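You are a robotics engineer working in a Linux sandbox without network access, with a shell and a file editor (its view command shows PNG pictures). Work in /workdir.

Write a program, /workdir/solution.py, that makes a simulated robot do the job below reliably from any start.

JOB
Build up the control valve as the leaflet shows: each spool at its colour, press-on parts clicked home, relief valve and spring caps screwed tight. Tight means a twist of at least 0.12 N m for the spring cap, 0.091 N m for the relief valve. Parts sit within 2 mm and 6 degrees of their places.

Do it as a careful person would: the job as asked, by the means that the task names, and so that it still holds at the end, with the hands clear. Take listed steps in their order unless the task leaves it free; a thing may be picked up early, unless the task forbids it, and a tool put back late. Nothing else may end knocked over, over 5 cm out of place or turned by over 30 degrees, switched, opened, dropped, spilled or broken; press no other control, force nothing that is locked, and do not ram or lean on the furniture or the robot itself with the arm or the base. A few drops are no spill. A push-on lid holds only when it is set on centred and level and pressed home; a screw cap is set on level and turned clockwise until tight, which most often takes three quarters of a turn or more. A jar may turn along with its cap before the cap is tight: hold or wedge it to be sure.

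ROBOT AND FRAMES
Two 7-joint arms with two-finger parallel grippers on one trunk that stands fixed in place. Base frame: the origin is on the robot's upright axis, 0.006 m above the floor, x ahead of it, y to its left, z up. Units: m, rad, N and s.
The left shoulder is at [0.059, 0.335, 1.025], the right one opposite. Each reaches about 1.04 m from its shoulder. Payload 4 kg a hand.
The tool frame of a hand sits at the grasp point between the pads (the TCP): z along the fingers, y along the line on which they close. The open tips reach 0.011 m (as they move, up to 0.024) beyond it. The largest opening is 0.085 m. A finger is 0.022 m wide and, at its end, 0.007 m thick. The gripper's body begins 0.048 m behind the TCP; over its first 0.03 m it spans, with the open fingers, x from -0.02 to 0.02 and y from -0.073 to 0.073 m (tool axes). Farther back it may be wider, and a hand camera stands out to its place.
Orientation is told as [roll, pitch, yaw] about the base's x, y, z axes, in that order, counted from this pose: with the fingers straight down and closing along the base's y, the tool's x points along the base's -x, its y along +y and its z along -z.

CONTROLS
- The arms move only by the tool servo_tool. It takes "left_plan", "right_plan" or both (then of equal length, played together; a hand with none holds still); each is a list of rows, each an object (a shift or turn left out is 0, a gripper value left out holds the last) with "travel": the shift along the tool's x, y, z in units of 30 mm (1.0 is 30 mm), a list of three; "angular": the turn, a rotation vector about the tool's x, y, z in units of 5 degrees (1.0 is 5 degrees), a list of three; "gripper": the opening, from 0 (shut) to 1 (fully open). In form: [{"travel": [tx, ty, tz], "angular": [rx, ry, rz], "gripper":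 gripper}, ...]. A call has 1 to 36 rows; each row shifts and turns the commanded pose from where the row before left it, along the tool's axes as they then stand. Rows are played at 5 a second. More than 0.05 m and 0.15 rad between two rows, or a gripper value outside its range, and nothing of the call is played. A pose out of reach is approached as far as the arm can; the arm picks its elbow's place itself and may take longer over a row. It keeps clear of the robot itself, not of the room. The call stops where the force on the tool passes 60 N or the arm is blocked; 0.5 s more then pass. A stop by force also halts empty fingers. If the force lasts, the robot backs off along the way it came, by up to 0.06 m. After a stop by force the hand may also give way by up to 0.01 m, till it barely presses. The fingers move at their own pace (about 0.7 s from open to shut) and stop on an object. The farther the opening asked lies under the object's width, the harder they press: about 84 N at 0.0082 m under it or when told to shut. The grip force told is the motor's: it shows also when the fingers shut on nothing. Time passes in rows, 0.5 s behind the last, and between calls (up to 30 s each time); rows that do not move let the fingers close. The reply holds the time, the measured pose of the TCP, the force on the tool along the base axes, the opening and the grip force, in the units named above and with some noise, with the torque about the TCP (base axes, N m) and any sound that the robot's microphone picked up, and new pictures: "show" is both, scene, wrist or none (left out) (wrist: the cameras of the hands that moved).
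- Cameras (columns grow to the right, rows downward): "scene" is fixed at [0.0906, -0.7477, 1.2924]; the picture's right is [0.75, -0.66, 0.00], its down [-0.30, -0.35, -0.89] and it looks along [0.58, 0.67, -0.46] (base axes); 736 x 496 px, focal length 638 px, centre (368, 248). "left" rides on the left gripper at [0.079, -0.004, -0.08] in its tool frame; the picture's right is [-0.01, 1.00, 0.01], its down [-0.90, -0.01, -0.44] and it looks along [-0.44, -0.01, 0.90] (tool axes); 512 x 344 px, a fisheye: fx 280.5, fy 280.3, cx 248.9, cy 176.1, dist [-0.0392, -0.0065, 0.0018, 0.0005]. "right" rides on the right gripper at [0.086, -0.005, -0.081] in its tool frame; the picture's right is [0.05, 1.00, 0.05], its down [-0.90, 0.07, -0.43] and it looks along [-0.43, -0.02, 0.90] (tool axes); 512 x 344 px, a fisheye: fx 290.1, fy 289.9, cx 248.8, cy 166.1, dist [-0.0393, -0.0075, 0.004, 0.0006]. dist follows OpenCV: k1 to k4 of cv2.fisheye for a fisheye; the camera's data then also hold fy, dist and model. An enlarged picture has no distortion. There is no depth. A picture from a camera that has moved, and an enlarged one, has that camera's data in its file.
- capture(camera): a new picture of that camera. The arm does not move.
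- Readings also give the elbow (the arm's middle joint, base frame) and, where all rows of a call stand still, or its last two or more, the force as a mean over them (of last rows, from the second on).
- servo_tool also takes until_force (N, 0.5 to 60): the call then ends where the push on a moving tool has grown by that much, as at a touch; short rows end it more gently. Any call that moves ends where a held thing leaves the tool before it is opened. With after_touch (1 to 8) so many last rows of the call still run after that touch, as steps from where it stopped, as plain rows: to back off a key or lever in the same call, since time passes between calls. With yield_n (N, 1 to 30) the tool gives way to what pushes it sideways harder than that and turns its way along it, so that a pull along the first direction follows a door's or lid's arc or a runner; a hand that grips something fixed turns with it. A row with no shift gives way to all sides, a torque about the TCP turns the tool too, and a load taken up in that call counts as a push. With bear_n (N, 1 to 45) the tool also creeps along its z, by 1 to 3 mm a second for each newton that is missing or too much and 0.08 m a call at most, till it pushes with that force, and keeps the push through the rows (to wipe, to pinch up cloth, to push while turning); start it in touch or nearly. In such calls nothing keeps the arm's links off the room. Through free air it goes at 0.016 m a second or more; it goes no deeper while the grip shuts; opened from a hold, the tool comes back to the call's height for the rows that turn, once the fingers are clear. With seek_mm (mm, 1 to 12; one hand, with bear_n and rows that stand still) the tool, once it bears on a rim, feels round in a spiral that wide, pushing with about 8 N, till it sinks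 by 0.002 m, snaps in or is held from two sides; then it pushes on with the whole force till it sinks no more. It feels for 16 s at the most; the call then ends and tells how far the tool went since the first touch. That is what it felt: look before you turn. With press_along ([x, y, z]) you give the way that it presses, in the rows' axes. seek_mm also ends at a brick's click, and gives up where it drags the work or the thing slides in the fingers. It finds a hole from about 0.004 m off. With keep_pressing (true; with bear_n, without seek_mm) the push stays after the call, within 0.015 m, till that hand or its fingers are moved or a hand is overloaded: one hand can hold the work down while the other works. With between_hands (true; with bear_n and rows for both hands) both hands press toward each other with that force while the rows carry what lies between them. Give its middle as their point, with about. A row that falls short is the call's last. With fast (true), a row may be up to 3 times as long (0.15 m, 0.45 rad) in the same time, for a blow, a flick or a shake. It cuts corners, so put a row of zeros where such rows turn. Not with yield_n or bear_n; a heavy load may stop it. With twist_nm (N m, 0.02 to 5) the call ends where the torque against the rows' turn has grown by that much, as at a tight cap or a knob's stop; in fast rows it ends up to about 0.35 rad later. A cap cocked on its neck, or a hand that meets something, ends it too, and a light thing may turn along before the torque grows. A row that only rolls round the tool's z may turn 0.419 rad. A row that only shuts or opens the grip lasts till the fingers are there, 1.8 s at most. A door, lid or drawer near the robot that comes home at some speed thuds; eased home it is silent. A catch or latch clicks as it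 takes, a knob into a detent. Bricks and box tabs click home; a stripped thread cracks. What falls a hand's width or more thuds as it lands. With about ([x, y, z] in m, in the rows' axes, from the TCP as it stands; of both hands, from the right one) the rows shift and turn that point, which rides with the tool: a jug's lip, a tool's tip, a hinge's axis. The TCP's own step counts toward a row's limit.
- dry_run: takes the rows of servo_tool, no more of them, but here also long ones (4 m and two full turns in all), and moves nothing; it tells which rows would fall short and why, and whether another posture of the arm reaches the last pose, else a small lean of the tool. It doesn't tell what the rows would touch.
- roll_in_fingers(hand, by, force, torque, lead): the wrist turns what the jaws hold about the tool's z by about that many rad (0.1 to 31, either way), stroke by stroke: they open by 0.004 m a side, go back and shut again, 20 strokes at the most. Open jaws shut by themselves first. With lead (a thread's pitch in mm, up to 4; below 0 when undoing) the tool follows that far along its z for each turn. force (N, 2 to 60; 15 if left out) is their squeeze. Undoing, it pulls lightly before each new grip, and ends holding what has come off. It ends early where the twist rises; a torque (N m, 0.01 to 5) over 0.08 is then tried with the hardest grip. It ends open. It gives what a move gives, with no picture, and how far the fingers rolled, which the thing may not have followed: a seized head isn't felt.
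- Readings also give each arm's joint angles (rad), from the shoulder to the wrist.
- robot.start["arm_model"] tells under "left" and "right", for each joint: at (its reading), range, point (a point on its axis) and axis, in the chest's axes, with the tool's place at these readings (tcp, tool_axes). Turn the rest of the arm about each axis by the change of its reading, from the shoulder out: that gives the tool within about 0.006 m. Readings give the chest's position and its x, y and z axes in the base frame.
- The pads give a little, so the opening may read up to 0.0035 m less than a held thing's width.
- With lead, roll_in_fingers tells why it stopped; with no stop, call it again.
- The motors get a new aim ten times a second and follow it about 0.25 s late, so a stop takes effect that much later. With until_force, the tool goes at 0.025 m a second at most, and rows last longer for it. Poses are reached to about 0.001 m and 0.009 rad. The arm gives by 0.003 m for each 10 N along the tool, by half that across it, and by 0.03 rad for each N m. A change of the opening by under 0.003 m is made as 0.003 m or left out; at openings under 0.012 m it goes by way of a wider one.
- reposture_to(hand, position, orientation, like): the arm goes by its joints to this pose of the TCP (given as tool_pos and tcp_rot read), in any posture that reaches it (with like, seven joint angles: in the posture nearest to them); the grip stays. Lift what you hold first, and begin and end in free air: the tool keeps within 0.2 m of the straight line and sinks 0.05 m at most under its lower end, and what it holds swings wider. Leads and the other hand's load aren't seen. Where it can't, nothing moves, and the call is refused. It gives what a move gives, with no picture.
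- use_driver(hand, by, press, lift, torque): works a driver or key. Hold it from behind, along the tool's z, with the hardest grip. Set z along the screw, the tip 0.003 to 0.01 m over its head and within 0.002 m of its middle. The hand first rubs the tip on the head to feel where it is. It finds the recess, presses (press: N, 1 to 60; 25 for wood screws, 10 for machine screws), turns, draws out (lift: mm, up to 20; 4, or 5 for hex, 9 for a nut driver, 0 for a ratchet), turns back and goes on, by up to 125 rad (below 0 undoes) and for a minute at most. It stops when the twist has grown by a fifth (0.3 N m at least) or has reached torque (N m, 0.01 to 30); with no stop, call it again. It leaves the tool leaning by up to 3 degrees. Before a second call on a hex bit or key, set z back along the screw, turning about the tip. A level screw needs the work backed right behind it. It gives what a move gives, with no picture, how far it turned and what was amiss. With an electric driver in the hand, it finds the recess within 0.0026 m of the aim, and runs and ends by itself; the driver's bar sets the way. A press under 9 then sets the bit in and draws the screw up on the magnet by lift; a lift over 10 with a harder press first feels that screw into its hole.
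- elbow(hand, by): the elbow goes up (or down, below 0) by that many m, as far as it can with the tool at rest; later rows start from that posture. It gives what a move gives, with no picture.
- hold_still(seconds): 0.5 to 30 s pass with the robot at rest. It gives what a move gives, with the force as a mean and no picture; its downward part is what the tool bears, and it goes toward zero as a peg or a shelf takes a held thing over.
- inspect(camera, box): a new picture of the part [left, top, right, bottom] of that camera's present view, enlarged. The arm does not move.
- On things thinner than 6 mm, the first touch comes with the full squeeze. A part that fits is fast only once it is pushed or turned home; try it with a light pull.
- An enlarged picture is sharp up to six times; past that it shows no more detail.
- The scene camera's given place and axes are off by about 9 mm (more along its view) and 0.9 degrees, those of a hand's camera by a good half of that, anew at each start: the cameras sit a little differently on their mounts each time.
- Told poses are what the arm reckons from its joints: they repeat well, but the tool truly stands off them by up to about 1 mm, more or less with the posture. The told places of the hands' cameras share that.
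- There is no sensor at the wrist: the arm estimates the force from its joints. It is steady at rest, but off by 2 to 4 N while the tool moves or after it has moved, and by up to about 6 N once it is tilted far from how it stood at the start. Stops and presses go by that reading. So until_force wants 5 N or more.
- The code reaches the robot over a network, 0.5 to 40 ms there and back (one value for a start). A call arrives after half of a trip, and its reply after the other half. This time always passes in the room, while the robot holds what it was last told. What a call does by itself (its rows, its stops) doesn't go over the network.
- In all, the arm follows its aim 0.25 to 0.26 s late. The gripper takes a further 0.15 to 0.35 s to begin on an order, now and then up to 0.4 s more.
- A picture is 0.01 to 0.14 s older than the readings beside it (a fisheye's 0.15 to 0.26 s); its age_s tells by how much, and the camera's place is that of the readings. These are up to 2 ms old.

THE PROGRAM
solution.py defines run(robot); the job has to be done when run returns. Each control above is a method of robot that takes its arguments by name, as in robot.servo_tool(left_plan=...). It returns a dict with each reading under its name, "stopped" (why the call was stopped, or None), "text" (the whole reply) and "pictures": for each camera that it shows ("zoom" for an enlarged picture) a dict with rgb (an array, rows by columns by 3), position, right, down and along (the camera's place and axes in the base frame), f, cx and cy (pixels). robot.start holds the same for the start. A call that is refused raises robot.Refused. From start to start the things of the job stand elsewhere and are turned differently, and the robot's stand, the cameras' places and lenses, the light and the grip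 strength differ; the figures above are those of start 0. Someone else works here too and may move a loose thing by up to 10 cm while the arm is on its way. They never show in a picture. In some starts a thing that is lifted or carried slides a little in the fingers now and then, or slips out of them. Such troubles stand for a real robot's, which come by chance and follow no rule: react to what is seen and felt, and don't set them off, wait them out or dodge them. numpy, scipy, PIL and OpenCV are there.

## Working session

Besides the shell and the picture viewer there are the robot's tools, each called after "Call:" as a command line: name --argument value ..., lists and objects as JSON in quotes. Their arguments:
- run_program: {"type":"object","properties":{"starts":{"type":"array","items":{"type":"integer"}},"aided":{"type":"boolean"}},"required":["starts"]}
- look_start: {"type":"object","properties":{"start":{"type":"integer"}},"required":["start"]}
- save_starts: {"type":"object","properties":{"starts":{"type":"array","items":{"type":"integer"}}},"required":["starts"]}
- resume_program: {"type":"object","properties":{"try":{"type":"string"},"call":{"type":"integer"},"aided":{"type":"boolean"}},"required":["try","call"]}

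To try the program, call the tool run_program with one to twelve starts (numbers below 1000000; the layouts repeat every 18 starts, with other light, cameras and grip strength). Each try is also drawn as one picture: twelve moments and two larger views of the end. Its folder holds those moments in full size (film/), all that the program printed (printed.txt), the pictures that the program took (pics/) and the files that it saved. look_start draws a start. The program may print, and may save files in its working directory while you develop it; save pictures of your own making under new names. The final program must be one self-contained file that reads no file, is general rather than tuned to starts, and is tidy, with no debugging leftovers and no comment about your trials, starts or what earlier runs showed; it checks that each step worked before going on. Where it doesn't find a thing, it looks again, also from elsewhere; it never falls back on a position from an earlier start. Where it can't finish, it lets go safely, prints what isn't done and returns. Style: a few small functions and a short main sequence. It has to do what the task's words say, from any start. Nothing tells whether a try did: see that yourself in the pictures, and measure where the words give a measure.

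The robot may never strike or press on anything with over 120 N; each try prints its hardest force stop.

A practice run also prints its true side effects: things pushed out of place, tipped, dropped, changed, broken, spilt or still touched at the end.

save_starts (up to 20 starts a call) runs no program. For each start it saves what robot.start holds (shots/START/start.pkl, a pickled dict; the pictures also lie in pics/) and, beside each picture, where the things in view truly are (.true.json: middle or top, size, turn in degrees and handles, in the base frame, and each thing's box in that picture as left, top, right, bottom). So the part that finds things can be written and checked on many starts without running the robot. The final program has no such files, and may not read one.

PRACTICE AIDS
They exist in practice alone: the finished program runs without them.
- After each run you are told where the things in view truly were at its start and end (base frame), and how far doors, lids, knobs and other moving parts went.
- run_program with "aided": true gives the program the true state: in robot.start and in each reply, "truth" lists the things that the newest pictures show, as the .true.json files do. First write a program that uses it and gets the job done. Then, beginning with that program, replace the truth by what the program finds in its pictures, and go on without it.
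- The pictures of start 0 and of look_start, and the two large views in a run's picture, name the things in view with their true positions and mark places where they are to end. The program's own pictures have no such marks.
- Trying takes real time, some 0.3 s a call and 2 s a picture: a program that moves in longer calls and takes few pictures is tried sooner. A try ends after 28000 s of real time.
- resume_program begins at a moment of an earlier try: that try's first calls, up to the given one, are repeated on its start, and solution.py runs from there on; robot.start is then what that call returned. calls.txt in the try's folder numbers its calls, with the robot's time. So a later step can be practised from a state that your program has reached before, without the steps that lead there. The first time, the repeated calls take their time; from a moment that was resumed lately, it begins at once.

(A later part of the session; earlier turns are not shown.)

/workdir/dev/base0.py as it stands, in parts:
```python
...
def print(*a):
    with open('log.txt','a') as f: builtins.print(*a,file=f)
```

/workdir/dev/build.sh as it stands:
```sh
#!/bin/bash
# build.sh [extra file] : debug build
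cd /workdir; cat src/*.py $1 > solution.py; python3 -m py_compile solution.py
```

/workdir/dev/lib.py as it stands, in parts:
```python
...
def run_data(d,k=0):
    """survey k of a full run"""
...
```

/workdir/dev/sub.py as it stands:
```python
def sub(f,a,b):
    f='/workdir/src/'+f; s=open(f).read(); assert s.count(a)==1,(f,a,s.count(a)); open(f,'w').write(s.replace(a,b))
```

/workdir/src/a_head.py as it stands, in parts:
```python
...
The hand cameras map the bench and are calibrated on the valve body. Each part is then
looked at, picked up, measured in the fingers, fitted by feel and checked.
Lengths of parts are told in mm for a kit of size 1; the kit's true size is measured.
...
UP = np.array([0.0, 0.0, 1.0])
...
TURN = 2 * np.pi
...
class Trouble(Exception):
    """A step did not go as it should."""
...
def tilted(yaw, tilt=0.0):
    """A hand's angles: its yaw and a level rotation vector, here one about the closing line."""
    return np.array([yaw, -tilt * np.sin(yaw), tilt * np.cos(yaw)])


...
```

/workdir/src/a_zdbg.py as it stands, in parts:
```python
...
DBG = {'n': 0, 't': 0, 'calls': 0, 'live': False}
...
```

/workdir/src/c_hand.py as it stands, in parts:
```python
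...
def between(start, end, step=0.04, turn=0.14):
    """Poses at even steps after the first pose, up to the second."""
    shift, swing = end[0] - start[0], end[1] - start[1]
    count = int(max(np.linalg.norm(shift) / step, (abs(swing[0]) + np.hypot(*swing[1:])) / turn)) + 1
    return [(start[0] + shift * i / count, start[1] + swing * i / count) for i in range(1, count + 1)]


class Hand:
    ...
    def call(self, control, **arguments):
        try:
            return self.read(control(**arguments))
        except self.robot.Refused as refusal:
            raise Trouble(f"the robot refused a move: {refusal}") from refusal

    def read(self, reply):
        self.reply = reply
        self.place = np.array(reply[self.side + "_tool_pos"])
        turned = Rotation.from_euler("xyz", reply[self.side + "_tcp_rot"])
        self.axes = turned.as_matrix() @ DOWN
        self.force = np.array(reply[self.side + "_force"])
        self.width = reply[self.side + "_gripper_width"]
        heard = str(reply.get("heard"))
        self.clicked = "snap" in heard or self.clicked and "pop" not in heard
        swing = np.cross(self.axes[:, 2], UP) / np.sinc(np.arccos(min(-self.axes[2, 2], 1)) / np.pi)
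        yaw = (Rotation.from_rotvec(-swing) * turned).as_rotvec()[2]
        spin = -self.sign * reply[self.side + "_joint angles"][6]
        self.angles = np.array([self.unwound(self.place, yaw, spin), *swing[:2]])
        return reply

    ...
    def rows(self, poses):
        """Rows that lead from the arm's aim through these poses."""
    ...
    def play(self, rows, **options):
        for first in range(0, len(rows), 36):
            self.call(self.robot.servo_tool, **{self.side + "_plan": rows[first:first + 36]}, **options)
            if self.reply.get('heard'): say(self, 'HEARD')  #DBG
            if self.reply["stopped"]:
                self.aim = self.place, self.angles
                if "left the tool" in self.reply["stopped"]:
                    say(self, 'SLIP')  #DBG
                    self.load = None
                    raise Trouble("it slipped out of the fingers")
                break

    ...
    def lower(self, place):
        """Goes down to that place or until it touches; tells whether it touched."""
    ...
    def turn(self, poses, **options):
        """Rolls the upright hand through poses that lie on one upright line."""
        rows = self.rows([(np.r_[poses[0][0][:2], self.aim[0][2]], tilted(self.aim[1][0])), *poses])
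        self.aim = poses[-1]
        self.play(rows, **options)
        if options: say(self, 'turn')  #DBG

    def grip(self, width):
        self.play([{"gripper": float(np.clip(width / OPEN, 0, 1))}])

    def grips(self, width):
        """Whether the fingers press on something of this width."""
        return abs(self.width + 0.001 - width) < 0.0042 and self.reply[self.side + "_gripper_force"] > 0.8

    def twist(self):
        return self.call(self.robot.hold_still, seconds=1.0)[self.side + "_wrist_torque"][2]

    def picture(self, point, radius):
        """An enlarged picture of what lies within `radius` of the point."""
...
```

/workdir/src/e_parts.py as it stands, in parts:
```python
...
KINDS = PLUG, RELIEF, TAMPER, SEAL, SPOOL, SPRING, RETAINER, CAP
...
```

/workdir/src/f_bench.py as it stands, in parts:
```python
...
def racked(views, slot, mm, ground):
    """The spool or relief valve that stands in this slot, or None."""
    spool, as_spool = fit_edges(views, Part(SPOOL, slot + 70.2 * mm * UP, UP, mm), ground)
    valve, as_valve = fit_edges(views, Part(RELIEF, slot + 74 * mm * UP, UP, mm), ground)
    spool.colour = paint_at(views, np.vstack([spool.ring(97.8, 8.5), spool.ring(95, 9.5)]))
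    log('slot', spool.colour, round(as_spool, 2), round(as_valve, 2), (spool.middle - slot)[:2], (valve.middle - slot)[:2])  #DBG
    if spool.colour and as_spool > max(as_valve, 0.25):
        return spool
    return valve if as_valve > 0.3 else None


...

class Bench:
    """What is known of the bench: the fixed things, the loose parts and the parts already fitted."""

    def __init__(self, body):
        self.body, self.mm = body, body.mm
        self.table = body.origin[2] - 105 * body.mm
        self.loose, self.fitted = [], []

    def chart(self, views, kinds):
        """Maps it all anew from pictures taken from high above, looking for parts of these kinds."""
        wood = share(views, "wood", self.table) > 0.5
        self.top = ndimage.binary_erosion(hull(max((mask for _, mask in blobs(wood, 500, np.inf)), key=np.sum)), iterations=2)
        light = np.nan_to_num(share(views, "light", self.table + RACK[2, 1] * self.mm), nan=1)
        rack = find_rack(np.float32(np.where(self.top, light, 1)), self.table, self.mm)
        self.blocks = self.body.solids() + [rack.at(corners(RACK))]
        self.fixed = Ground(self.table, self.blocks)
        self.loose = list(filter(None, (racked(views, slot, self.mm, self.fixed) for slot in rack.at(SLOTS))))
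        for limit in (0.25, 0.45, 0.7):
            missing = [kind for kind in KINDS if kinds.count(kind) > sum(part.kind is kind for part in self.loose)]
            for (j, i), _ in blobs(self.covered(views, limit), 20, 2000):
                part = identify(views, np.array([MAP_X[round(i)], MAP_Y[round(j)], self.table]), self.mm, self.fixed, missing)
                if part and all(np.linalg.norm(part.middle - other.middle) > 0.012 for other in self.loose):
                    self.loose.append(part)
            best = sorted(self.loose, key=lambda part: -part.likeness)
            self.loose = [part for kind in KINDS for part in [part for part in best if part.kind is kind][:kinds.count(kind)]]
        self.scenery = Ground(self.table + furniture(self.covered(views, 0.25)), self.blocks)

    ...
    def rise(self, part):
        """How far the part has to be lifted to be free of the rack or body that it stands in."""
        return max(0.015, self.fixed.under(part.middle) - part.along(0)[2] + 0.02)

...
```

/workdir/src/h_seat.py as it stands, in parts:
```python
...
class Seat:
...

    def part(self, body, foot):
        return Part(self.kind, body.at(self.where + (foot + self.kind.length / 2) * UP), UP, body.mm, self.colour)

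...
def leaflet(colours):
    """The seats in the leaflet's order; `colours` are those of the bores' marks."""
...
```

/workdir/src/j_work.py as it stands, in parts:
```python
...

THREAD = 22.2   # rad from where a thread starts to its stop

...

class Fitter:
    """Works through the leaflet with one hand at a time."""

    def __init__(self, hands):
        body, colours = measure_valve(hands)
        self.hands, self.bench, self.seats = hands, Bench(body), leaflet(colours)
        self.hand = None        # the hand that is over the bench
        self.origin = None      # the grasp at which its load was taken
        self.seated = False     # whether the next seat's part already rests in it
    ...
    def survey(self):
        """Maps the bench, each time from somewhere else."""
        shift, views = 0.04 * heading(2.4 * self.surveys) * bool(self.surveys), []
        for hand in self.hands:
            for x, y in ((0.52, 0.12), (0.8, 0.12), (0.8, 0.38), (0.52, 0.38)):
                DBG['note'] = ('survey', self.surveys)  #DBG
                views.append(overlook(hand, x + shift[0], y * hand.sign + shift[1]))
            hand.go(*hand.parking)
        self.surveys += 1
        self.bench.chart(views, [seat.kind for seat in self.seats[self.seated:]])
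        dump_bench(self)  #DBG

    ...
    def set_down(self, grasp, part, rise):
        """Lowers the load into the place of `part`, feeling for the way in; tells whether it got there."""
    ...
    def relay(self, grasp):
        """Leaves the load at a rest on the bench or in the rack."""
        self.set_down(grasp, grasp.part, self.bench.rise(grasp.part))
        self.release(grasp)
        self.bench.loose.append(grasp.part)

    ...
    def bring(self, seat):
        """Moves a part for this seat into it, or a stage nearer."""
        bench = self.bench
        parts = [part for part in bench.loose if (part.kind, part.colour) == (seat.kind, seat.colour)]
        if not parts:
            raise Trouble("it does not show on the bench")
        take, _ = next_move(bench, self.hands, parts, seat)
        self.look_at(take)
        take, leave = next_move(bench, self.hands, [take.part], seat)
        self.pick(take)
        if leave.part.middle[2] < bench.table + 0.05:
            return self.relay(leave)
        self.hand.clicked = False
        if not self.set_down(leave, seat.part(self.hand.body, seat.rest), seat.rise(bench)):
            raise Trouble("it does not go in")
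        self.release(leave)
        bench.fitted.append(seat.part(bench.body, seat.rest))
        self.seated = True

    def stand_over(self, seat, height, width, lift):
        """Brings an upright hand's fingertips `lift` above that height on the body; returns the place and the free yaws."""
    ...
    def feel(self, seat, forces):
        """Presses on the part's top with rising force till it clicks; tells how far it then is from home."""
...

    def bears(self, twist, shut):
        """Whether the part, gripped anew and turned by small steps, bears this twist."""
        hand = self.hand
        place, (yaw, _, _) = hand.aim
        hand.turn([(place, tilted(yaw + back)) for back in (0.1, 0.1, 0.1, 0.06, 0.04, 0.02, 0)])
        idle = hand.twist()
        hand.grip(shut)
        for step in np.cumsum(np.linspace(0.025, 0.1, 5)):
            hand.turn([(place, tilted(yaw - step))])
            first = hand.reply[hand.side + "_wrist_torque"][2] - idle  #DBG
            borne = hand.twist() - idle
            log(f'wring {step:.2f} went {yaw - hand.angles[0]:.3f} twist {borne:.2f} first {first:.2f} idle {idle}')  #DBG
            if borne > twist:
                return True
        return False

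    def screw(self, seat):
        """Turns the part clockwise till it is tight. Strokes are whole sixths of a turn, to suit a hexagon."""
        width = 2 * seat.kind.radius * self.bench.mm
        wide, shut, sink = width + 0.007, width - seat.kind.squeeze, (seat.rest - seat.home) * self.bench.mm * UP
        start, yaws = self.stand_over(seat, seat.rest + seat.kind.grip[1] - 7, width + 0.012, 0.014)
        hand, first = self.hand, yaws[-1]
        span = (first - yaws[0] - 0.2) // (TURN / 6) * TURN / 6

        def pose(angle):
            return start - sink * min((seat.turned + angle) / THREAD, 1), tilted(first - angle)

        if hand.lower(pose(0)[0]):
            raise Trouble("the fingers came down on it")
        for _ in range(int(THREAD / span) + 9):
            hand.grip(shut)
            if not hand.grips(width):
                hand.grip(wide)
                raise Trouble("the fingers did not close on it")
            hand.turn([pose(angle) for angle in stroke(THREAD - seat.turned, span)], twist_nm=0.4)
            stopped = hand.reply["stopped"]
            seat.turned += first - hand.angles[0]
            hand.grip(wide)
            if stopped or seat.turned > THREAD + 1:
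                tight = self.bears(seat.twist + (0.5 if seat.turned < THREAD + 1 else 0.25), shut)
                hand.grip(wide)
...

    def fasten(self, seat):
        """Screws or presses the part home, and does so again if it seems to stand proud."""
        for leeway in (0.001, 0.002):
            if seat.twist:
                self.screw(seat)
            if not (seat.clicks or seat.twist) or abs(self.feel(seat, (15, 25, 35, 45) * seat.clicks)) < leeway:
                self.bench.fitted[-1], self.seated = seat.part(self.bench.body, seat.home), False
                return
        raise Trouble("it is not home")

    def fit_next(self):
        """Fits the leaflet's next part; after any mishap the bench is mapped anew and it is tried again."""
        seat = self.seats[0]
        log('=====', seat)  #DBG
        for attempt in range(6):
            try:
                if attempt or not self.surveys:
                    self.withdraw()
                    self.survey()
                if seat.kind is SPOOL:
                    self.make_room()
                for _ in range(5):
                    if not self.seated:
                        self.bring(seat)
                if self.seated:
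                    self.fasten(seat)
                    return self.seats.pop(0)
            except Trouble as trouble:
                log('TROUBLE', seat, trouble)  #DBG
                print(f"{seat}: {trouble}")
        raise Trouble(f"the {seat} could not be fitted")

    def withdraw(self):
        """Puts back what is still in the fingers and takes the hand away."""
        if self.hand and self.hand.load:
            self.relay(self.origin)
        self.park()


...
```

```bash
cd /workdir; cp -r src src_v026; cat > tmp/e1.py <<'EOF'
exec(open('/workdir/dev/sub.py').read())
sub('f_bench.py','''    if spool.colour and as_spool > max(as_valve, 0.25):
        return spool
    return valve if as_valve > 0.3 else None
''','''    likeness, part = (as_spool, spool) if spool.colour and as_spool > as_valve else (as_valve, valve)
    return replace(part, likeness=0.3 + likeness) if likeness > 0.31 else None
''')
sub('f_bench.py','''class Bench:
''','''def matches(seats, parts):
    """For each seat, the likeliest part that suits it and is not yet taken, or None."""
    found = []
    for seat in seats:
        suited = [part for part in parts if seat.suits(part) and part not in found]
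        found.append(max(suited, key=lambda part: part.likeness, default=None))
    return found


class Bench:
''')
sub('f_bench.py','''    def chart(self, views, kinds):
        """Maps it all anew from pictures taken from high above, looking for parts of these kinds."""''','''    def chart(self, views, seats):
        """Maps it all anew from pictures taken from high above, looking for the parts for these seats."""''')
sub('f_bench.py','''            missing = [kind for kind in KINDS if kinds.count(kind) > sum(part.kind is kind for part in self.loose)]
''','''            missing = {seat.kind for seat, part in zip(seats, matches(seats, self.loose)) if not part}
''')
sub('f_bench.py','''            best = sorted(self.loose, key=lambda part: -part.likeness)
            self.loose = [part for kind in KINDS for part in [part for part in best if part.kind is kind][:kinds.count(kind)]]
''','''            self.loose = list(filter(None, matches(seats, self.loose)))
''')
sub('h_seat.py','''    def part(self, body, foot):''','''    def suits(self, part):
        return (part.kind, part.colour) == (self.kind, self.colour)

    def part(self, body, foot):''')
sub('j_work.py','''[seat.kind for seat in self.seats[self.seated:]])''','''self.seats[self.seated:])''')
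sub('j_work.py','''        parts = [part for part in bench.loose if (part.kind, part.colour) == (seat.kind, seat.colour)]
''','''        parts = list(filter(seat.suits, bench.loose))
''')
sub('c_hand.py','''                if "left the tool" in self.reply["stopped"]:''','''                if self.load and "left the tool" in self.reply["stopped"]:''')
sub('c_hand.py','''        rows = self.rows([(np.r_[poses[0][0][:2], self.aim[0][2]], tilted(self.aim[1][0])), *poses])''','''        rows = self.rows([(poses[0][0], tilted(self.aim[1][0])), *poses])''')
sub('c_hand.py','''    def twist(self):
        return self.call(self.robot.hold_still, seconds=1.0)[self.side + "_wrist_torque"][2]

''','')
sub('c_hand.py','''        self.width = reply[self.side + "_gripper_width"]
''','''        self.twist = reply[self.side + "_wrist_torque"][2]
        self.width = reply[self.side + "_gripper_width"]
''')
s=open('/workdir/src/j_work.py').read()
a=s.index('THREAD = 22.2'); b=s.index('class Fitter')
s=s[:a]+'''THREAD, THREAD_DOUBT = 19.5, 4.5    # rad from where a thread starts to its stop
TWIST_DOUBT = 0.25                  # N m by which a reading of the twist may be off


'''+s[b:]
a=s.index('    def bears('); b=s.index('    def fasten(')
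s=s[:a]+'''    def bears(self, twist, shut):
        """Whether the part, gripped anew and turned by small steps, bears this twist."""
        hand = self.hand
        place, (yaw, _, _) = hand.aim
        hand.grip(shut)
        for step in np.cumsum(np.linspace(0.02, 0.06, 8)):
            hand.turn([(place, tilted(yaw - step))])
            log(f'wring {step:.2f} went {yaw - hand.angles[0]:.3f} twist {hand.twist - DBG["idle"]:.2f} idle {DBG["idle"]:.2f}')  #DBG
            if hand.twist > twist:
                return True
        return False

    def screw(self, seat):
        """Turns the part clockwise till it is tight. Strokes are whole sixths of a turn, to suit a hexagon."""
        width = 2 * seat.kind.radius * self.bench.mm
        wide, shut, sink = width + 0.007, width - seat.kind.squeeze, (seat.rest - seat.home) * self.bench.mm * UP
        start, yaws = self.stand_over(seat, seat.rest + seat.kind.grip[1] - 7, width + 0.012, 0.014)
        hand, first, idle = self.hand, yaws[-1], []
        span = (first - yaws[0] - 0.3) // (TURN / 6) * TURN / 6

        def pose(angle):
            return start - sink * min((seat.turned + angle) / THREAD, 1), tilted(first - angle)

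        if hand.lower(pose(0)[0]):
            raise Trouble("the fingers came down on it")
        for _ in range(int(THREAD / span) + 12):
            idle.append(hand.twist)
            hand.grip(shut)
            if not hand.grips(width):
                hand.grip(wide)
                raise Trouble("the fingers did not close on it")
            stroke, pace = (span, 0.4) if seat.turned + span < THREAD - THREAD_DOUBT else (min(span, TURN / 3), 0.06)
            hand.turn(between(pose(0), pose(stroke), turn=pace), twist_nm=0.4)
            stopped = hand.reply["stopped"]
            seat.turned += first - hand.angles[0]
            hand.grip(wide)
            idle.append(hand.twist)
            if stopped or seat.turned > THREAD + THREAD_DOUBT:
                DBG['idle'] = np.mean(idle)  #DBG
                tight = self.bears(np.mean(idle) + seat.twist + TWIST_DOUBT, shut)
                hand.grip(wide)
                if tight:
                    log(f'TIGHT after {seat.turned:.1f}')  #DBG
                    return
            hand.turn(between((pose(0)[0], tilted(hand.aim[1][0])), pose(0), turn=0.4))
        raise Trouble("its thread does not take")

'''+s[b:]
open('/workdir/src/j_work.py','w').write(s)
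sub('j_work.py','''        """Leaves the load at a rest on the bench or in the rack."""
        self.set_down(grasp, grasp.part, self.bench.rise(grasp.part))
''','''        """Leaves the load at a rest on the bench, or back where it was taken."""
        if not self.set_down(grasp, grasp.part, self.bench.rise(grasp.part)) and grasp is not self.origin:
            raise Trouble("something is in the way on the bench")
''')
sub('j_work.py','''    def fit_next(self):''','''    def take_stock(self, seat):
        """Maps the bench; if a part for this seat is missing there, feels whether it has got into the seat."""
        self.withdraw()
        self.survey()
        if not self.seated and sum(map(seat.suits, self.bench.loose)) < sum(map(seat.suits, self.seats)):
            self.seated = bool(-0.001 < self.feel(seat, ()) < (seat.rest - seat.home) * self.bench.mm + 0.004)
            self.bench.fitted += [seat.part(self.bench.body, seat.rest)] * self.seated
            log('NOTE stock: seated', self.seated)  #DBG

    def fit_next(self):''')
sub('j_work.py','''                    self.withdraw()
                    self.survey()
                if seat.kind''','''                    self.take_stock(seat)
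                if seat.kind''')
EOF
python3 tmp/e1.py; dev/build.sh; python3 - <<'EOF'
exec(open('/workdir/dev/lib.py').read())
log=lambda *a:None
V,b,P,D=run_data('/workdir/runs/026_start13',1)
B=Bench(b); S=leaflet(['red','blue','yellow'])[-D['left']:]; B.chart(V,S); print([(p.kind.name,p.colour,round(p.likeness,2)) for p in B.loose])
print(len(between((np.zeros(3),tilted(0)),(np.zeros(3),tilted(TURN/3)),turn=0.06)))
EOF
```

```text
[('seal', '', np.float64(0.83)), ('spool', 'yellow', np.float64(0.74)), ('spool', 'blue', np.float64(0.76)), ('spool', 'red', np.float64(0.79)), ('spring', '', np.float64(0.75)), ('spring', '', np.float64(0.69)), ('spring', '', np.float64(0.62)), ('retainer', '', np.float64(0.87)), ('retainer', '', np.float64(0.83)), ('retainer', '', np.float64(0.81)), ('spring cap', '', np.float64(0.86)), ('spring cap', '', np.float64(0.86)), ('spring cap', '', np.float64(0.79))]
35
```

```bash
cd /workdir; python3 - <<'EOF'
exec(open('/workdir/dev/sub.py').read())
sub('j_work.py','bool(-0.001 <','bool(-0.0008 <')
sub('a_head.py','looked at, picked up, measured in the fingers, fitted by feel and checked.','looked at from close by, picked up, fitted by feel and checked.')
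EOF
dev/build.sh; nproc
```

```text
2
```

Call:
run_program --starts '[54,55,56,58,59,60,61,62,64,65,66,71]' --aided true

```text
start 54: the program ran to its end; ended at 1326 s after 590 calls; force stops 0; side effects: none; picture: runs/028_start54/film.png
truly, at the start (base frame, m): red-collared spool middle [0.706, 0.294, 0.799], turned -15.0 degrees; centring spring middle [0.739, 0.437, 0.746], turned -70.0 degrees; yellow-collared spool middle [0.713, 0.248, 0.799], turned 125.0 degrees; centring spring middle [0.493, -0.138, 0.746], turned -48.0 degrees; blue-collared spool middle [0.699, 0.339, 0.799], turned -85.0 degrees; centring spring middle [0.465, 0.14, 0.746], turned -126.0 degrees; port plug middle [0.641, 0.121, 0.745], turned 74.0 degrees; port plug middle [0.592, -0.326, 0.745], turned -153.0 degrees; relief valve middle [0.72, 0.202, 0.803], turned 56.0 degrees; tamper cap middle [0.496, -0.232, 0.744], turned 143.0 degrees; spool seal middle [0.579, -0.419, 0.739], turned 175.0 degrees; spool seal middle [0.58, 0.002, 0.739], turned 6.0 degrees; spool seal middle [0.537, 0.305, 0.739], turned -39.0 degrees; spring retainer middle [0.551, 0.088, 0.74], turned -62.0 degrees; spring retainer middle [0.491, 0.001, 0.74], turned 93.0 degrees; spring cap middle [0.749, -0.23, 0.751], turned -41.0 degrees
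truly, at the end (base frame, m): red-collared spool middle [0.66, -0.024, 0.817], turned -15.0 degrees; centring spring middle [0.66, -0.024, 0.858], turned -90.0 degrees; centring spring middle [0.664, -0.078, 0.858], turned -49.0 degrees; blue-collared spool middle [0.667, -0.132, 0.817], turned -84.0 degrees; centring spring middle [0.668, -0.132, 0.858], turned -125.0 degrees; port plug middle [0.628, 0.0, 0.835], turned 105.0 degrees; port plug middle [0.635, -0.107, 0.835], turned 132.0 degrees; relief valve middle [0.656, 0.029, 0.83], turned -59.0 degrees; tamper cap middle [0.656, 0.029, 0.854], turned 104.0 degrees; spool seal middle [0.66, -0.025, 0.836], turned -38.0 degrees; spool seal middle [0.664, -0.078, 0.836], turned 54.0 degrees; spring retainer middle [0.66, -0.024, 0.876], turned -120.0 degrees; spring retainer middle [0.667, -0.132, 0.876], turned 93.0 degrees; spring cap middle [0.667, -0.132, 0.86], turned 72.0 degrees; spring cap middle [0.66, -0.025, 0.86], turned -101.0 degrees; spring cap middle [0.664, -0.078, 0.86], turned 61.0 degrees
The valve is built up.

start 55: the program ran to its end; ended at 1322 s after 585 calls; force stops 0; side effects: none; picture: runs/028_start55/film.png
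truly, at the start (base frame, m): red-collared spool middle [0.724, 0.217, 0.811], turned -120.0 degrees; centring spring middle [0.49, -0.144, 0.755], turned 109.0 degrees; yellow-collared spool middle [0.736, 0.12, 0.811], turned -62.0 degrees; centring spring middle [0.589, -0.249, 0.755], turned -27.0 degrees; blue-collared spool middle [0.73, 0.169, 0.811], turned -82.0 degrees; centring spring middle [0.473, 0.187, 0.755], turned -22.0 degrees; port plug middle [0.634, 0.154, 0.754], turned 27.0 degrees; port plug middle [0.622, 0.108, 0.754], turned 4.0 degrees; relief valve middle [0.742, 0.071, 0.815], turned 14.0 degrees; tamper cap middle [0.52, -0.386, 0.752], turned 173.0 degrees; spool seal middle [0.56, -0.166, 0.747], turned -125.0 degrees; spool seal middle [0.592, -0.473, 0.747], turned -34.0 degrees; spool seal middle [0.537, -0.067, 0.747], turned 4.0 degrees; spring retainer middle [0.544, -0.125, 0.748], turned -100.0 degrees; spring retainer middle [0.57, 0.057, 0.748], turned -138.0 degrees; spring retainer middle [0.484, 0.003, 0.748], turned 103.0 degrees
truly, at the end (base frame, m): red-collared spool middle [0.652, -0.029, 0.83], turned -121.0 degrees; centring spring middle [0.651, -0.143, 0.874], turned 110.0 degrees; yellow-collared spool middle [0.651, -0.086, 0.83], turned -62.0 degrees; centring spring middle [0.651, -0.086, 0.874], turned -27.0 degrees; blue-collared spool middle [0.651, -0.143, 0.83], turned -97.0 degrees; centring spring middle [0.651, -0.029, 0.874], turned -21.0 degrees; port plug middle [0.619, 0.0, 0.849], turned 57.0 degrees; port plug middle [0.618, -0.114, 0.849], turned -85.0 degrees; relief valve middle [0.652, 0.028, 0.844], turned -139.0 degrees; tamper cap middle [0.652, 0.028, 0.869], turned 157.0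 degrees; spool seal middle [0.651, -0.029, 0.851], turned -107.0 degrees; spool seal middle [0.65, -0.143, 0.851], turned -75.0 degrees; spool seal middle [0.651, -0.086, 0.851], turned 19.0 degrees; spring retainer middle [0.651, -0.086, 0.893], turned -175.0 degrees; spring retainer middle [0.652, -0.029, 0.893], turned 147.0 degrees; spring retainer middle [0.651, -0.143, 0.893], turned 103.0 degrees
spring cap: it slipped out of the fingers
The valve is built up.

start 56: the program ran to its end; ended at 1419 s after 620 calls; force stops 0; side effects: none; picture: runs/028_start56/film.png
truly, at the start (base frame, m): red-collared spool middle [0.564, 0.322, 0.805], turned -1.0 degrees; centring spring middle [0.516, -0.042, 0.746], turned 1.0 degrees; yellow-collared spool middle [0.561, 0.374, 0.805], turned -146.0 degrees; centring spring middle [0.758, 0.287, 0.746], turned 173.0 degrees; blue-collared spool middle [0.558, 0.425, 0.805], turned -99.0 degrees; centring spring middle [0.537, -0.178, 0.746], turned 89.0 degrees; port plug middle [0.438, 0.188, 0.744], turned 3.0 degrees; port plug middle [0.57, -0.193, 0.744], turned -103.0 degrees; relief valve middle [0.567, 0.271, 0.809], turned -148.0 degrees; tamper cap middle [0.667, 0.304, 0.743], turned -178.0 degrees; spool seal middle [0.498, 0.038, 0.738], turned -76.0 degrees; spool seal middle [0.68, -0.079, 0.738], turned 61.0 degrees; spool seal middle [0.557, -0.1, 0.738], turned 126.0 degrees; spring retainer middle [0.755, -0.104, 0.739], turned 120.0 degrees; spring retainer middle [0.433, 0.377, 0.739], turned 153.0 degrees; spring retainer middle [0.483, 0.133, 0.739], turned -33.0 degrees
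truly, at the end (base frame, m): red-collared spool middle [0.598, 0.113, 0.824], turned 0.0 degrees; centring spring middle [0.613, 0.054, 0.871], turned 46.0 degrees; yellow-collared spool middle [0.613, 0.055, 0.824], turned -146.0 degrees; centring spring middle [0.599, 0.113, 0.871], turned 83.0 degrees; blue-collared spool middle [0.627, -0.004, 0.824], turned -99.0 degrees; centring spring middle [0.627, -0.004, 0.871], turned 89.0 degrees; port plug middle [0.587, 0.017, 0.845], turned -71.0 degrees; port plug middle [0.558, 0.134, 0.845], turned 158.0 degrees; relief valve middle [0.584, 0.171, 0.839], turned 40.0 degrees; tamper cap middle [0.584, 0.171, 0.866], turned 167.0 degrees; spool seal middle [0.613, 0.055, 0.846], turned -59.0 degrees; spool seal middle [0.627, -0.004, 0.846], turned 125.0 degrees; spring retainer middle [0.598, 0.113, 0.891], turned 120.0 degrees; spring retainer middle [0.627, -0.004, 0.891], turned 138.0 degrees; spring retainer middle [0.613, 0.055, 0.891], turned -2.0 degrees; spring cap middle [0.599, 0.113, 0.873], turned 124.0 degrees
port plug: the fingers did not close on it
The valve is built up.

start 58: the program ran to its end; ended at 1256 s after 559 calls; force stops 0; side effects: none; picture: runs/028_start58/film.png
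truly, at the start (base frame, m): red-collared spool middle [0.669, 0.228, 0.808], turned 7.0 degrees; centring spring middle [0.562, 0.417, 0.746], turned 116.0 degrees; yellow-collared spool middle [0.673, 0.336, 0.808], turned 116.0 degrees; centring spring middle [0.826, 0.373, 0.746], turned 51.0 degrees; blue-collared spool middle [0.671, 0.282, 0.808], turned -20.0 degrees; centring spring middle [0.586, 0.248, 0.746], turned -47.0 degrees; port plug middle [0.58, -0.187, 0.745], turned -144.0 degrees; port plug middle [0.621, -0.31, 0.745], turned 57.0 degrees; relief valve middle [0.668, 0.174, 0.812], turned -154.0 degrees; tamper cap middle [0.393, -0.281, 0.743], turned 164.0 degrees; spool seal middle [0.553, 0.345, 0.738], turned 17.0 degrees; spool seal middle [0.474, 0.092, 0.738], turned -133.0 degrees; spool seal middle [0.41, -0.086, 0.738], turned -43.0 degrees; spring retainer middle [0.669, -0.025, 0.739], turned 174.0 degrees; spring retainer middle [0.467, -0.035, 0.739], turned 68.0 degrees; spring retainer middle [0.396, -0.322, 0.739], turned -61.0 degrees
truly, at the end (base frame, m): red-collared spool middle [0.586, 0.032, 0.829], turned 8.0 degrees; centring spring middle [0.572, -0.092, 0.877], turned 112.0 degrees; yellow-collared spool middle [0.579, -0.03, 0.829], turned 117.0 degrees; centring spring middle [0.587, 0.033, 0.877], turned 51.0 degrees; blue-collared spool middle [0.572, -0.092, 0.829], turned -20.0 degrees; centring spring middle [0.58, -0.03, 0.877], turned -52.0 degrees; port plug middle [0.555, 0.068, 0.85], turned -129.0 degrees; port plug middle [0.54, -0.057, 0.85], turned -3.0 degrees; relief valve middle [0.594, 0.095, 0.844], turned -18.0 degrees; tamper cap middle [0.594, 0.095, 0.872], turned 164.0 degrees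; spool seal middle [0.579, -0.03, 0.851], turned 75.0 degrees; spool seal middle [0.587, 0.033, 0.851], turned -150.0 degrees; spool seal middle [0.572, -0.092, 0.851], turned -46.0 degrees; spring retainer middle [0.579, -0.03, 0.898], turned 54.0 degrees; spring retainer middle [0.572, -0.092, 0.898], turned -61.0 degrees; spring cap middle [0.572, -0.092, 0.879], turned -88.0 degrees
The valve is built up.

start 59: the program ran to its end; ended at 485 s after 198 calls; force stops 0; side effects: none; picture: runs/028_start59/film.png
truly, at the start (base frame, m): blue-collared spool middle [0.65, 0.54, 0.819], turned 30.0 degrees; centring spring middle [0.543, 0.458, 0.762], turned -91.0 degrees; yellow-collared spool middle [0.658, 0.491, 0.819], turned 167.0 degrees; centring spring middle [0.613, -0.156, 0.762], turned -160.0 degrees; red-collared spool middle [0.667, 0.441, 0.819], turned -113.0 degrees; centring spring middle [0.606, -0.237, 0.762], turned 62.0 degrees; port plug middle [0.565, 0.17, 0.761], turned 41.0 degrees; port plug middle [0.558, -0.191, 0.761], turned 9.0 degrees; relief valve middle [0.675, 0.392, 0.823], turned 137.0 degrees; tamper cap middle [0.753, 0.18, 0.759], turned 92.0 degrees; spool seal middle [0.572, -0.085, 0.754], turned -89.0 degrees; spool seal middle [0.69, 0.187, 0.754], turned -87.0 degrees; spool seal middle [0.422, 0.361, 0.754], turned 83.0 degrees; spring retainer middle [0.515, -0.069, 0.755], turned -87.0 degrees; spring retainer middle [0.693, 0.309, 0.755], turned 30.0 degrees; spring retainer middle [0.723, -0.251, 0.755], turned -38.0 degrees
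truly, at the end (base frame, m): blue-collared spool middle [0.65, 0.54, 0.819], turned 30.0 degrees; centring spring middle [0.543, 0.458, 0.762], turned -91.0 degrees; yellow-collared spool middle [0.658, 0.491, 0.819], turned 167.0 degrees; centring spring middle [0.613, -0.156, 0.762], turned -160.0 degrees; red-collared spool middle [0.667, 0.441, 0.819], turned -113.0 degrees; centring spring middle [0.606, -0.237, 0.762], turned 62.0 degrees; port plug middle [0.565, 0.17, 0.761], turned 41.0 degrees; port plug middle [0.618, 0.048, 0.858], turned -51.0 degrees; relief valve middle [0.675, 0.392, 0.823], turned 137.0 degrees; tamper cap middle [0.753, 0.18, 0.759], turned 92.0 degrees; spool seal middle [0.572, -0.085, 0.754], turned -89.0 degrees; spool seal middle [0.69, 0.187, 0.754], turned -87.0 degrees; spool seal middle [0.422, 0.361, 0.754], turned 83.0 degrees; spring retainer middle [0.515, -0.069, 0.755], turned -87.0 degrees; spring retainer middle [0.693, 0.309, 0.755], turned 30.0 degrees; spring retainer middle [0.723, -0.251, 0.755], turned -38.0 degrees
port plug: no hand can take it there
port plug: no hand can take it there
port plug: no hand can take it there
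port plug: no hand can take it there
port plug: no hand can take it there
port plug: no hand can take it there
Stopped: the port plug could not be fitted. Not done: port plug, relief valve, tamper cap, seal, seal, seal, red spool, yellow spool, blue spool, spring, spring, spring, retainer, retainer, retainer, spring cap, spring cap, spring cap.

start 60: the program ran to its end; ended at 1230 s after 560 calls; force stops 0; side effects: none; picture: runs/028_start60/film.png
truly, at the start (base frame, m): blue-collared spool middle [0.691, 0.28, 0.799], turned -56.0 degrees; centring spring middle [0.501, -0.313, 0.744], turned -130.0 degrees; yellow-collared spool middle [0.616, 0.22, 0.799], turned -127.0 degrees; centring spring middle [0.458, -0.314, 0.744], turned 36.0 degrees; red-collared spool middle [0.654, 0.25, 0.799], turned 158.0 degrees; centring spring middle [0.556, -0.013, 0.744], turned 29.0 degrees; port plug middle [0.603, -0.452, 0.743], turned -19.0 degrees; port plug middle [0.6, 0.351, 0.743], turned 142.0 degrees; relief valve middle [0.578, 0.19, 0.803], turned 58.0 degrees; tamper cap middle [0.673, 0.38, 0.741], turned 45.0 degrees; spool seal middle [0.503, -0.055, 0.737], turned -58.0 degrees; spool seal middle [0.559, -0.158, 0.737], turned 152.0 degrees; spool seal middle [0.5, 0.07, 0.737], turned -17.0 degrees; spring retainer middle [0.451, -0.03, 0.738], turned 3.0 degrees; spring retainer middle [0.536, 0.381, 0.738], turned -10.0 degrees; spring retainer middle [0.847, 0.116, 0.738], turned -68.0 degrees
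truly, at the end (base frame, m): blue-collared spool middle [0.647, -0.056, 0.817], turned -57.0 degrees; centring spring middle [0.647, -0.056, 0.86], turned -129.0 degrees; yellow-collared spool middle [0.644, -0.112, 0.817], turned -126.0 degrees; centring spring middle [0.64, -0.167, 0.86], turned 36.0 degrees; red-collared spool middle [0.641, -0.167, 0.817], turned 127.0 degrees; centring spring middle [0.644, -0.112, 0.86], turned -16.0 degrees; port plug middle [0.611, -0.137, 0.836], turned -78.0 degrees; port plug middle [0.617, -0.026, 0.836], turned 173.0 degrees; relief valve middle [0.65, 0.0, 0.831], turned 9.0 degrees; tamper cap middle [0.65, 0.0, 0.856], turned -26.0 degrees; spool seal middle [0.644, -0.111, 0.837], turned -90.0 degrees; spool seal middle [0.647, -0.056, 0.837], turned 105.0 degrees; spool seal middle [0.641, -0.167, 0.837], turned 0.0 degrees; spring retainer middle [0.641, -0.167, 0.879], turned 4.0 degrees; spring retainer middle [0.644, -0.112, 0.879], turned 20.0 degrees; spring retainer middle [0.647, -0.056, 0.879], turned -68.0 degrees
The valve is built up.

start 61: the program ran to its end; ended at 1273 s after 586 calls; force stops 0; side effects: none; picture: runs/028_start61/film.png
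truly, at the start (base frame, m): red-collared spool middle [0.652, 0.168, 0.796], turned -95.0 degrees; centring spring middle [0.567, 0.208, 0.743], turned 43.0 degrees; yellow-collared spool middle [0.635, 0.211, 0.796], turned 151.0 degrees; centring spring middle [0.456, -0.355, 0.743], turned -147.0 degrees; blue-collared spool middle [0.668, 0.124, 0.796], turned 120.0 degrees; centring spring middle [0.545, 0.306, 0.743], turned 63.0 degrees; port plug middle [0.774, 0.34, 0.741], turned -167.0 degrees; port plug middle [0.42, -0.278, 0.741], turned -180.0 degrees; relief valve middle [0.685, 0.08, 0.8], turned -78.0 degrees; tamper cap middle [0.393, -0.027, 0.74], turned -44.0 degrees; spool seal middle [0.454, -0.404, 0.735], turned -70.0 degrees; spool seal middle [0.448, 0.028, 0.735], turned 32.0 degrees; spool seal middle [0.365, -0.059, 0.735], turned 66.0 degrees; spring retainer middle [0.38, -0.195, 0.736], turned 30.0 degrees; spring retainer middle [0.643, 0.33, 0.736], turned 140.0 degrees; spring retainer middle [0.466, -0.006, 0.736], turned 143.0 degrees
truly, at the end (base frame, m): red-collared spool middle [0.55, -0.017, 0.814], turned -96.0 degrees; centring spring middle [0.551, -0.017, 0.856], turned 28.0 degrees; yellow-collared spool middle [0.537, -0.07, 0.814], turned 152.0 degrees; centring spring middle [0.524, -0.123, 0.856], turned -144.0 degrees; blue-collared spool middle [0.525, -0.123, 0.814], turned 101.0 degrees; centring spring middle [0.537, -0.07, 0.856], turned 64.0 degrees; port plug middle [0.526, 0.016, 0.832], turned 163.0 degrees; port plug middle [0.501, -0.09, 0.832], turned -119.0 degrees; relief valve middle [0.562, 0.035, 0.827], turned -97.0 degrees; tamper cap middle [0.562, 0.035, 0.852], turned -59.0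 degrees; spool seal middle [0.537, -0.07, 0.834], turned -74.0 degrees; spool seal middle [0.55, -0.017, 0.834], turned 15.0 degrees; spool seal middle [0.525, -0.123, 0.834], turned 85.0 degrees; spring retainer middle [0.537, -0.071, 0.874], turned 1.0 degrees; spring retainer middle [0.525, -0.123, 0.874], turned 121.0 degrees; spring retainer middle [0.55, -0.017, 0.874], turned 98.0 degrees
seal: the fingers did not close on it
The valve is built up.

start 62: the program ran to its end; ended at 803 s after 384 calls; force stops 0; side effects: none; picture: runs/028_start62/film.png
truly, at the start (base frame, m): red-collared spool middle [0.629, 0.214, 0.807], turned -123.0 degrees; centring spring middle [0.431, -0.318, 0.747], turned -177.0 degrees; yellow-collared spool middle [0.667, 0.311, 0.807], turned -39.0 degrees; centring spring middle [0.545, 0.075, 0.747], turned 122.0 degrees; blue-collared spool middle [0.648, 0.263, 0.807], turned -117.0 degrees; centring spring middle [0.497, -0.449, 0.747], turned 167.0 degrees; port plug middle [0.526, 0.174, 0.746], turned 83.0 degrees; port plug middle [0.491, -0.352, 0.746], turned 173.0 degrees; relief valve middle [0.61, 0.165, 0.811], turned -116.0 degrees; tamper cap middle [0.55, -0.047, 0.744], turned 73.0 degrees; spool seal middle [0.521, 0.221, 0.739], turned 71.0 degrees; spool seal middle [0.442, -0.18, 0.739], turned 23.0 degrees; spool seal middle [0.612, -0.246, 0.739], turned 73.0 degrees; spring retainer middle [0.474, -0.053, 0.74], turned -116.0 degrees; spring retainer middle [0.708, -0.105, 0.74], turned 150.0 degrees; spring retainer middle [0.484, 0.034, 0.74], turned -27.0 degrees
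truly, at the end (base frame, m): red-collared spool middle [0.629, 0.214, 0.807], turned -123.0 degrees; centring spring middle [0.431, -0.318, 0.747], turned -177.0 degrees; yellow-collared spool middle [0.667, 0.311, 0.807], turned -39.0 degrees; centring spring middle [0.545, 0.075, 0.747], turned 122.0 degrees; blue-collared spool middle [0.648, 0.263, 0.807], turned -117.0 degrees; centring spring middle [0.497, -0.449, 0.747], turned 167.0 degrees; port plug middle [0.597, -0.008, 0.847], turned 83.0 degrees; port plug middle [0.578, -0.127, 0.847], turned 98.0 degrees; relief valve middle [0.635, 0.017, 0.842], turned 39.0 degrees; tamper cap middle [0.635, 0.017, 0.869], turned 28.0 degrees; spool seal middle [0.48, -0.033, 0.747], turned -158.0 degrees; spool seal middle [0.608, -0.163, 0.849], turned 21.0 degrees; spool seal middle [0.612, -0.246, 0.739], turned 73.0 degrees; spring retainer middle [0.475, -0.053, 0.74], turned -116.0 degrees; spring retainer middle [0.708, -0.105, 0.74], turned 150.0 degrees; spring retainer middle [0.484, 0.034, 0.74], turned -27.0 degrees
seal: it is not home
seal: it is not home
seal: it is not home
seal: it is not home
seal: it is not home
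seal: it is not home
Stopped: the seal could not be fitted. Not done: seal, seal, blue spool, yellow spool, red spool, spring, spring, spring, retainer, retainer, retainer, spring cap, spring cap, spring cap.

start 64: the program ran to its end; ended at 1306 s after 606 calls; force stops 0; side effects: none; picture: runs/028_start64/film.png
truly, at the start (base frame, m): blue-collared spool middle [0.648, 0.285, 0.814], turned -102.0 degrees; centring spring middle [0.356, 0.316, 0.758], turned -112.0 degrees; yellow-collared spool middle [0.605, 0.372, 0.814], turned -161.0 degrees; centring spring middle [0.491, -0.276, 0.758], turned -57.0 degrees; red-collared spool middle [0.626, 0.329, 0.814], turned 89.0 degrees; centring spring middle [0.498, -0.411, 0.758], turned -92.0 degrees; port plug middle [0.465, 0.107, 0.757], turned -106.0 degrees; port plug middle [0.472, -0.088, 0.757], turned -72.0 degrees; relief valve middle [0.669, 0.241, 0.818], turned -124.0 degrees; tamper cap middle [0.408, 0.185, 0.756], turned 153.0 degrees; spool seal middle [0.349, 0.167, 0.751], turned 40.0 degrees; spool seal middle [0.731, -0.335, 0.751], turned -62.0 degrees; spool seal middle [0.798, -0.318, 0.751], turned 174.0 degrees; spring retainer middle [0.45, 0.226, 0.752], turned -78.0 degrees; spring retainer middle [0.675, -0.017, 0.752], turned 0.0 degrees; spring retainer middle [0.41, 0.066, 0.752], turned 135.0 degrees
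truly, at the end (base frame, m): blue-collared spool middle [0.568, -0.007, 0.832], turned -101.0 degrees; centring spring middle [0.568, -0.007, 0.876], turned -105.0 degrees; yellow-collared spool middle [0.579, -0.063, 0.832], turned -161.0 degrees; centring spring middle [0.589, -0.118, 0.876], turned -55.0 degrees; red-collared spool middle [0.589, -0.118, 0.832], turned 104.0 degrees; centring spring middle [0.578, -0.063, 0.876], turned -98.0 degrees; port plug middle [0.552, -0.096, 0.851], turned 164.0 degrees; port plug middle [0.532, 0.014, 0.851], turned -117.0 degrees; relief valve middle [0.558, 0.048, 0.846], turned 148.0 degrees; tamper cap middle [0.558, 0.048, 0.871], turned 153.0 degrees; spool seal middle [0.589, -0.118, 0.853], turned 39.0 degrees; spool seal middle [0.578, -0.063, 0.853], turned -60.0 degrees; spool seal middle [0.568, -0.007, 0.853], turned 131.0 degrees; spring retainer middle [0.579, -0.063, 0.895], turned -93.0 degrees; spring retainer middle [0.568, -0.007, 0.895], turned 0.0 degrees; spring retainer middle [0.589, -0.118, 0.895], turned 141.0 degrees
seal: the fingers did not close on it
retainer: it slipped out of the fingers
The valve is built up.

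start 65: the program ran to its end; ended at 1330 s after 605 calls; force stops 0; side effects: none; picture: runs/028_start65/film.png
truly, at the start (base frame, m): blue-collared spool middle [0.57, 0.28, 0.808], turned 55.0 degrees; centring spring middle [0.661, 0.36, 0.747], turned 167.0 degrees; yellow-collared spool middle [0.574, 0.333, 0.808], turned 103.0 degrees; centring spring middle [0.572, -0.259, 0.747], turned 89.0 degrees; red-collared spool middle [0.565, 0.227, 0.808], turned 164.0 degrees; centring spring middle [0.677, -0.167, 0.747], turned -162.0 degrees; port plug middle [0.558, -0.445, 0.746], turned -163.0 degrees; port plug middle [0.679, 0.039, 0.746], turned -41.0 degrees; relief valve middle [0.56, 0.174, 0.812], turned -76.0 degrees; tamper cap middle [0.712, -0.149, 0.744], turned 47.0 degrees; spool seal middle [0.436, 0.109, 0.739], turned -83.0 degrees; spool seal middle [0.572, -0.296, 0.739], turned 46.0 degrees; spool seal middle [0.414, 0.234, 0.739], turned 156.0 degrees; spring retainer middle [0.505, -0.034, 0.74], turned -120.0 degrees; spring retainer middle [0.57, -0.397, 0.74], turned 88.0 degrees; spring cap middle [0.74, -0.22, 0.753], turned -162.0 degrees
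truly, at the end (base frame, m): blue-collared spool middle [0.614, -0.033, 0.828], turned 54.0 degrees; centring spring middle [0.621, -0.094, 0.876], turned 171.0 degrees; yellow-collared spool middle [0.621, -0.094, 0.828], turned 118.0 degrees; centring spring middle [0.627, -0.156, 0.876], turned 59.0 degrees; red-collared spool middle [0.627, -0.155, 0.828], turned 163.0 degrees; port plug middle [0.589, -0.128, 0.849], turned 152.0 degrees; port plug middle [0.576, -0.006, 0.849], turned -55.0 degrees; relief valve middle [0.608, 0.029, 0.843], turned -106.0 degrees; tamper cap middle [0.608, 0.029, 0.871], turned -43.0 degrees; spool seal middle [0.621, -0.094, 0.851], turned -73.0 degrees; spool seal middle [0.627, -0.155, 0.851], turned 76.0 degrees; spool seal middle [0.614, -0.033, 0.851], turned 127.0 degrees; spring retainer middle [0.621, -0.094, 0.896], turned -166.0 degrees; spring retainer middle [0.627, -0.155, 0.896], turned 118.0 degrees; spring cap middle [0.627, -0.155, 0.878], turned 120.0 degrees; spring cap middle [0.614, -0.033, 0.878], turned 57.0 degrees
yellow spool: the right arm was stopped on its way
spring cap: it slipped out of the fingers
The valve is built up.

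start 66: the program ran to its end; ended at 1090 s after 514 calls; force stops 0; side effects: none; picture: runs/028_start66/film.png
truly, at the start (base frame, m): red-collared spool middle [0.673, 0.343, 0.802], turned -54.0 degrees; centring spring middle [0.608, -0.212, 0.747], turned -101.0 degrees; yellow-collared spool middle [0.676, 0.295, 0.802], turned 87.0 degrees; centring spring middle [0.558, -0.34, 0.747], turned 80.0 degrees; blue-collared spool middle [0.679, 0.247, 0.802], turned 112.0 degrees; centring spring middle [0.579, -0.417, 0.747], turned -22.0 degrees; port plug middle [0.508, 0.065, 0.746], turned -37.0 degrees; port plug middle [0.631, -0.254, 0.746], turned 115.0 degrees; relief valve middle [0.682, 0.199, 0.806], turned -7.0 degrees; tamper cap middle [0.426, 0.232, 0.744], turned 13.0 degrees; spool seal middle [0.669, -0.437, 0.74], turned 71.0 degrees; spool seal middle [0.508, -0.011, 0.74], turned 90.0 degrees; spool seal middle [0.504, 0.199, 0.74], turned -51.0 degrees; spring retainer middle [0.705, -0.282, 0.74], turned 146.0 degrees; spring retainer middle [0.567, 0.149, 0.74], turned 75.0 degrees; spring retainer middle [0.579, -0.374, 0.74], turned 29.0 degrees
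truly, at the end (base frame, m): red-collared spool middle [0.658, -0.013, 0.82], turned -54.0 degrees; centring spring middle [0.672, -0.068, 0.864], turned -100.0 degrees; yellow-collared spool middle [0.671, -0.068, 0.82], turned 81.0 degrees; centring spring middle [0.659, -0.013, 0.864], turned 139.0 degrees; blue-collared spool middle [0.683, -0.122, 0.82], turned 112.0 degrees; centring spring middle [0.684, -0.122, 0.864], turned -22.0 degrees; port plug middle [0.646, -0.102, 0.839], turned -97.0 degrees; port plug middle [0.621, 0.006, 0.839], turned 130.0 degrees; relief valve middle [0.645, 0.041, 0.834], turned 133.0 degrees; tamper cap middle [0.645, 0.041, 0.859], turned 13.0 degrees; spool seal middle [0.671, -0.068, 0.841], turned 69.0 degrees; spool seal middle [0.684, -0.122, 0.841], turned 10.0 degrees; spool seal middle [0.658, -0.013, 0.841], turned -4.0 degrees; spring retainer middle [0.671, -0.068, 0.882], turned 145.0 degrees; spring retainer middle [0.658, -0.013, 0.882], turned 105.0 degrees; spring retainer middle [0.683, -0.122, 0.882], turned 28.0 degrees
The valve is built up.

start 71: the program ran to its end; ended at 1275 s after 568 calls; force stops 0; side effects: none; picture: runs/028_start71/film.png
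truly, at the start (base frame, m): blue-collared spool middle [0.52, 0.263, 0.811], turned -179.0 degrees; centring spring middle [0.445, 0.095, 0.751], turned -16.0 degrees; yellow-collared spool middle [0.577, 0.174, 0.811], turned 64.0 degrees; centring spring middle [0.38, -0.266, 0.751], turned -158.0 degrees; red-collared spool middle [0.549, 0.219, 0.811], turned -106.0 degrees; centring spring middle [0.423, -0.181, 0.751], turned 94.0 degrees; port plug middle [0.53, 0.419, 0.75], turned 43.0 degrees; port plug middle [0.512, -0.369, 0.75], turned -174.0 degrees; relief valve middle [0.605, 0.129, 0.816], turned 36.0 degrees; tamper cap middle [0.372, 0.061, 0.748], turned -151.0 degrees; spool seal middle [0.454, 0.139, 0.743], turned -30.0 degrees; spool seal middle [0.523, -0.192, 0.743], turned -6.0 degrees; spool seal middle [0.423, -0.05, 0.743], turned -74.0 degrees; spring retainer middle [0.471, -0.458, 0.744], turned 149.0 degrees; spring retainer middle [0.753, -0.33, 0.744], turned -167.0 degrees; spring retainer middle [0.37, 0.187, 0.744], turned -136.0 degrees
truly, at the end (base frame, m): blue-collared spool middle [0.549, 0.005, 0.831], turned -179.0 degrees; centring spring middle [0.554, -0.057, 0.879], turned -92.0 degrees; yellow-collared spool middle [0.554, -0.056, 0.831], turned 62.0 degrees; centring spring middle [0.549, 0.005, 0.879], turned -158.0 degrees; red-collared spool middle [0.559, -0.117, 0.831], turned -91.0 degrees; centring spring middle [0.559, -0.118, 0.879], turned 93.0 degrees; port plug middle [0.511, 0.032, 0.852], turned 43.0 degrees; port plug middle [0.522, -0.09, 0.852], turned 126.0 degrees; relief valve middle [0.543, 0.066, 0.846], turned -144.0 degrees; tamper cap middle [0.543, 0.066, 0.874], turned -151.0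 degrees; spool seal middle [0.559, -0.118, 0.854], turned -27.0 degrees; spool seal middle [0.549, 0.005, 0.854], turned 39.0 degrees; spool seal middle [0.554, -0.056, 0.854], turned -44.0 degrees; spring retainer middle [0.554, -0.056, 0.899], turned 149.0 degrees; spring retainer middle [0.549, 0.005, 0.899], turned -167.0 degrees; spring retainer middle [0.559, -0.117, 0.899], turned -136.0 degrees
The valve is built up.
```

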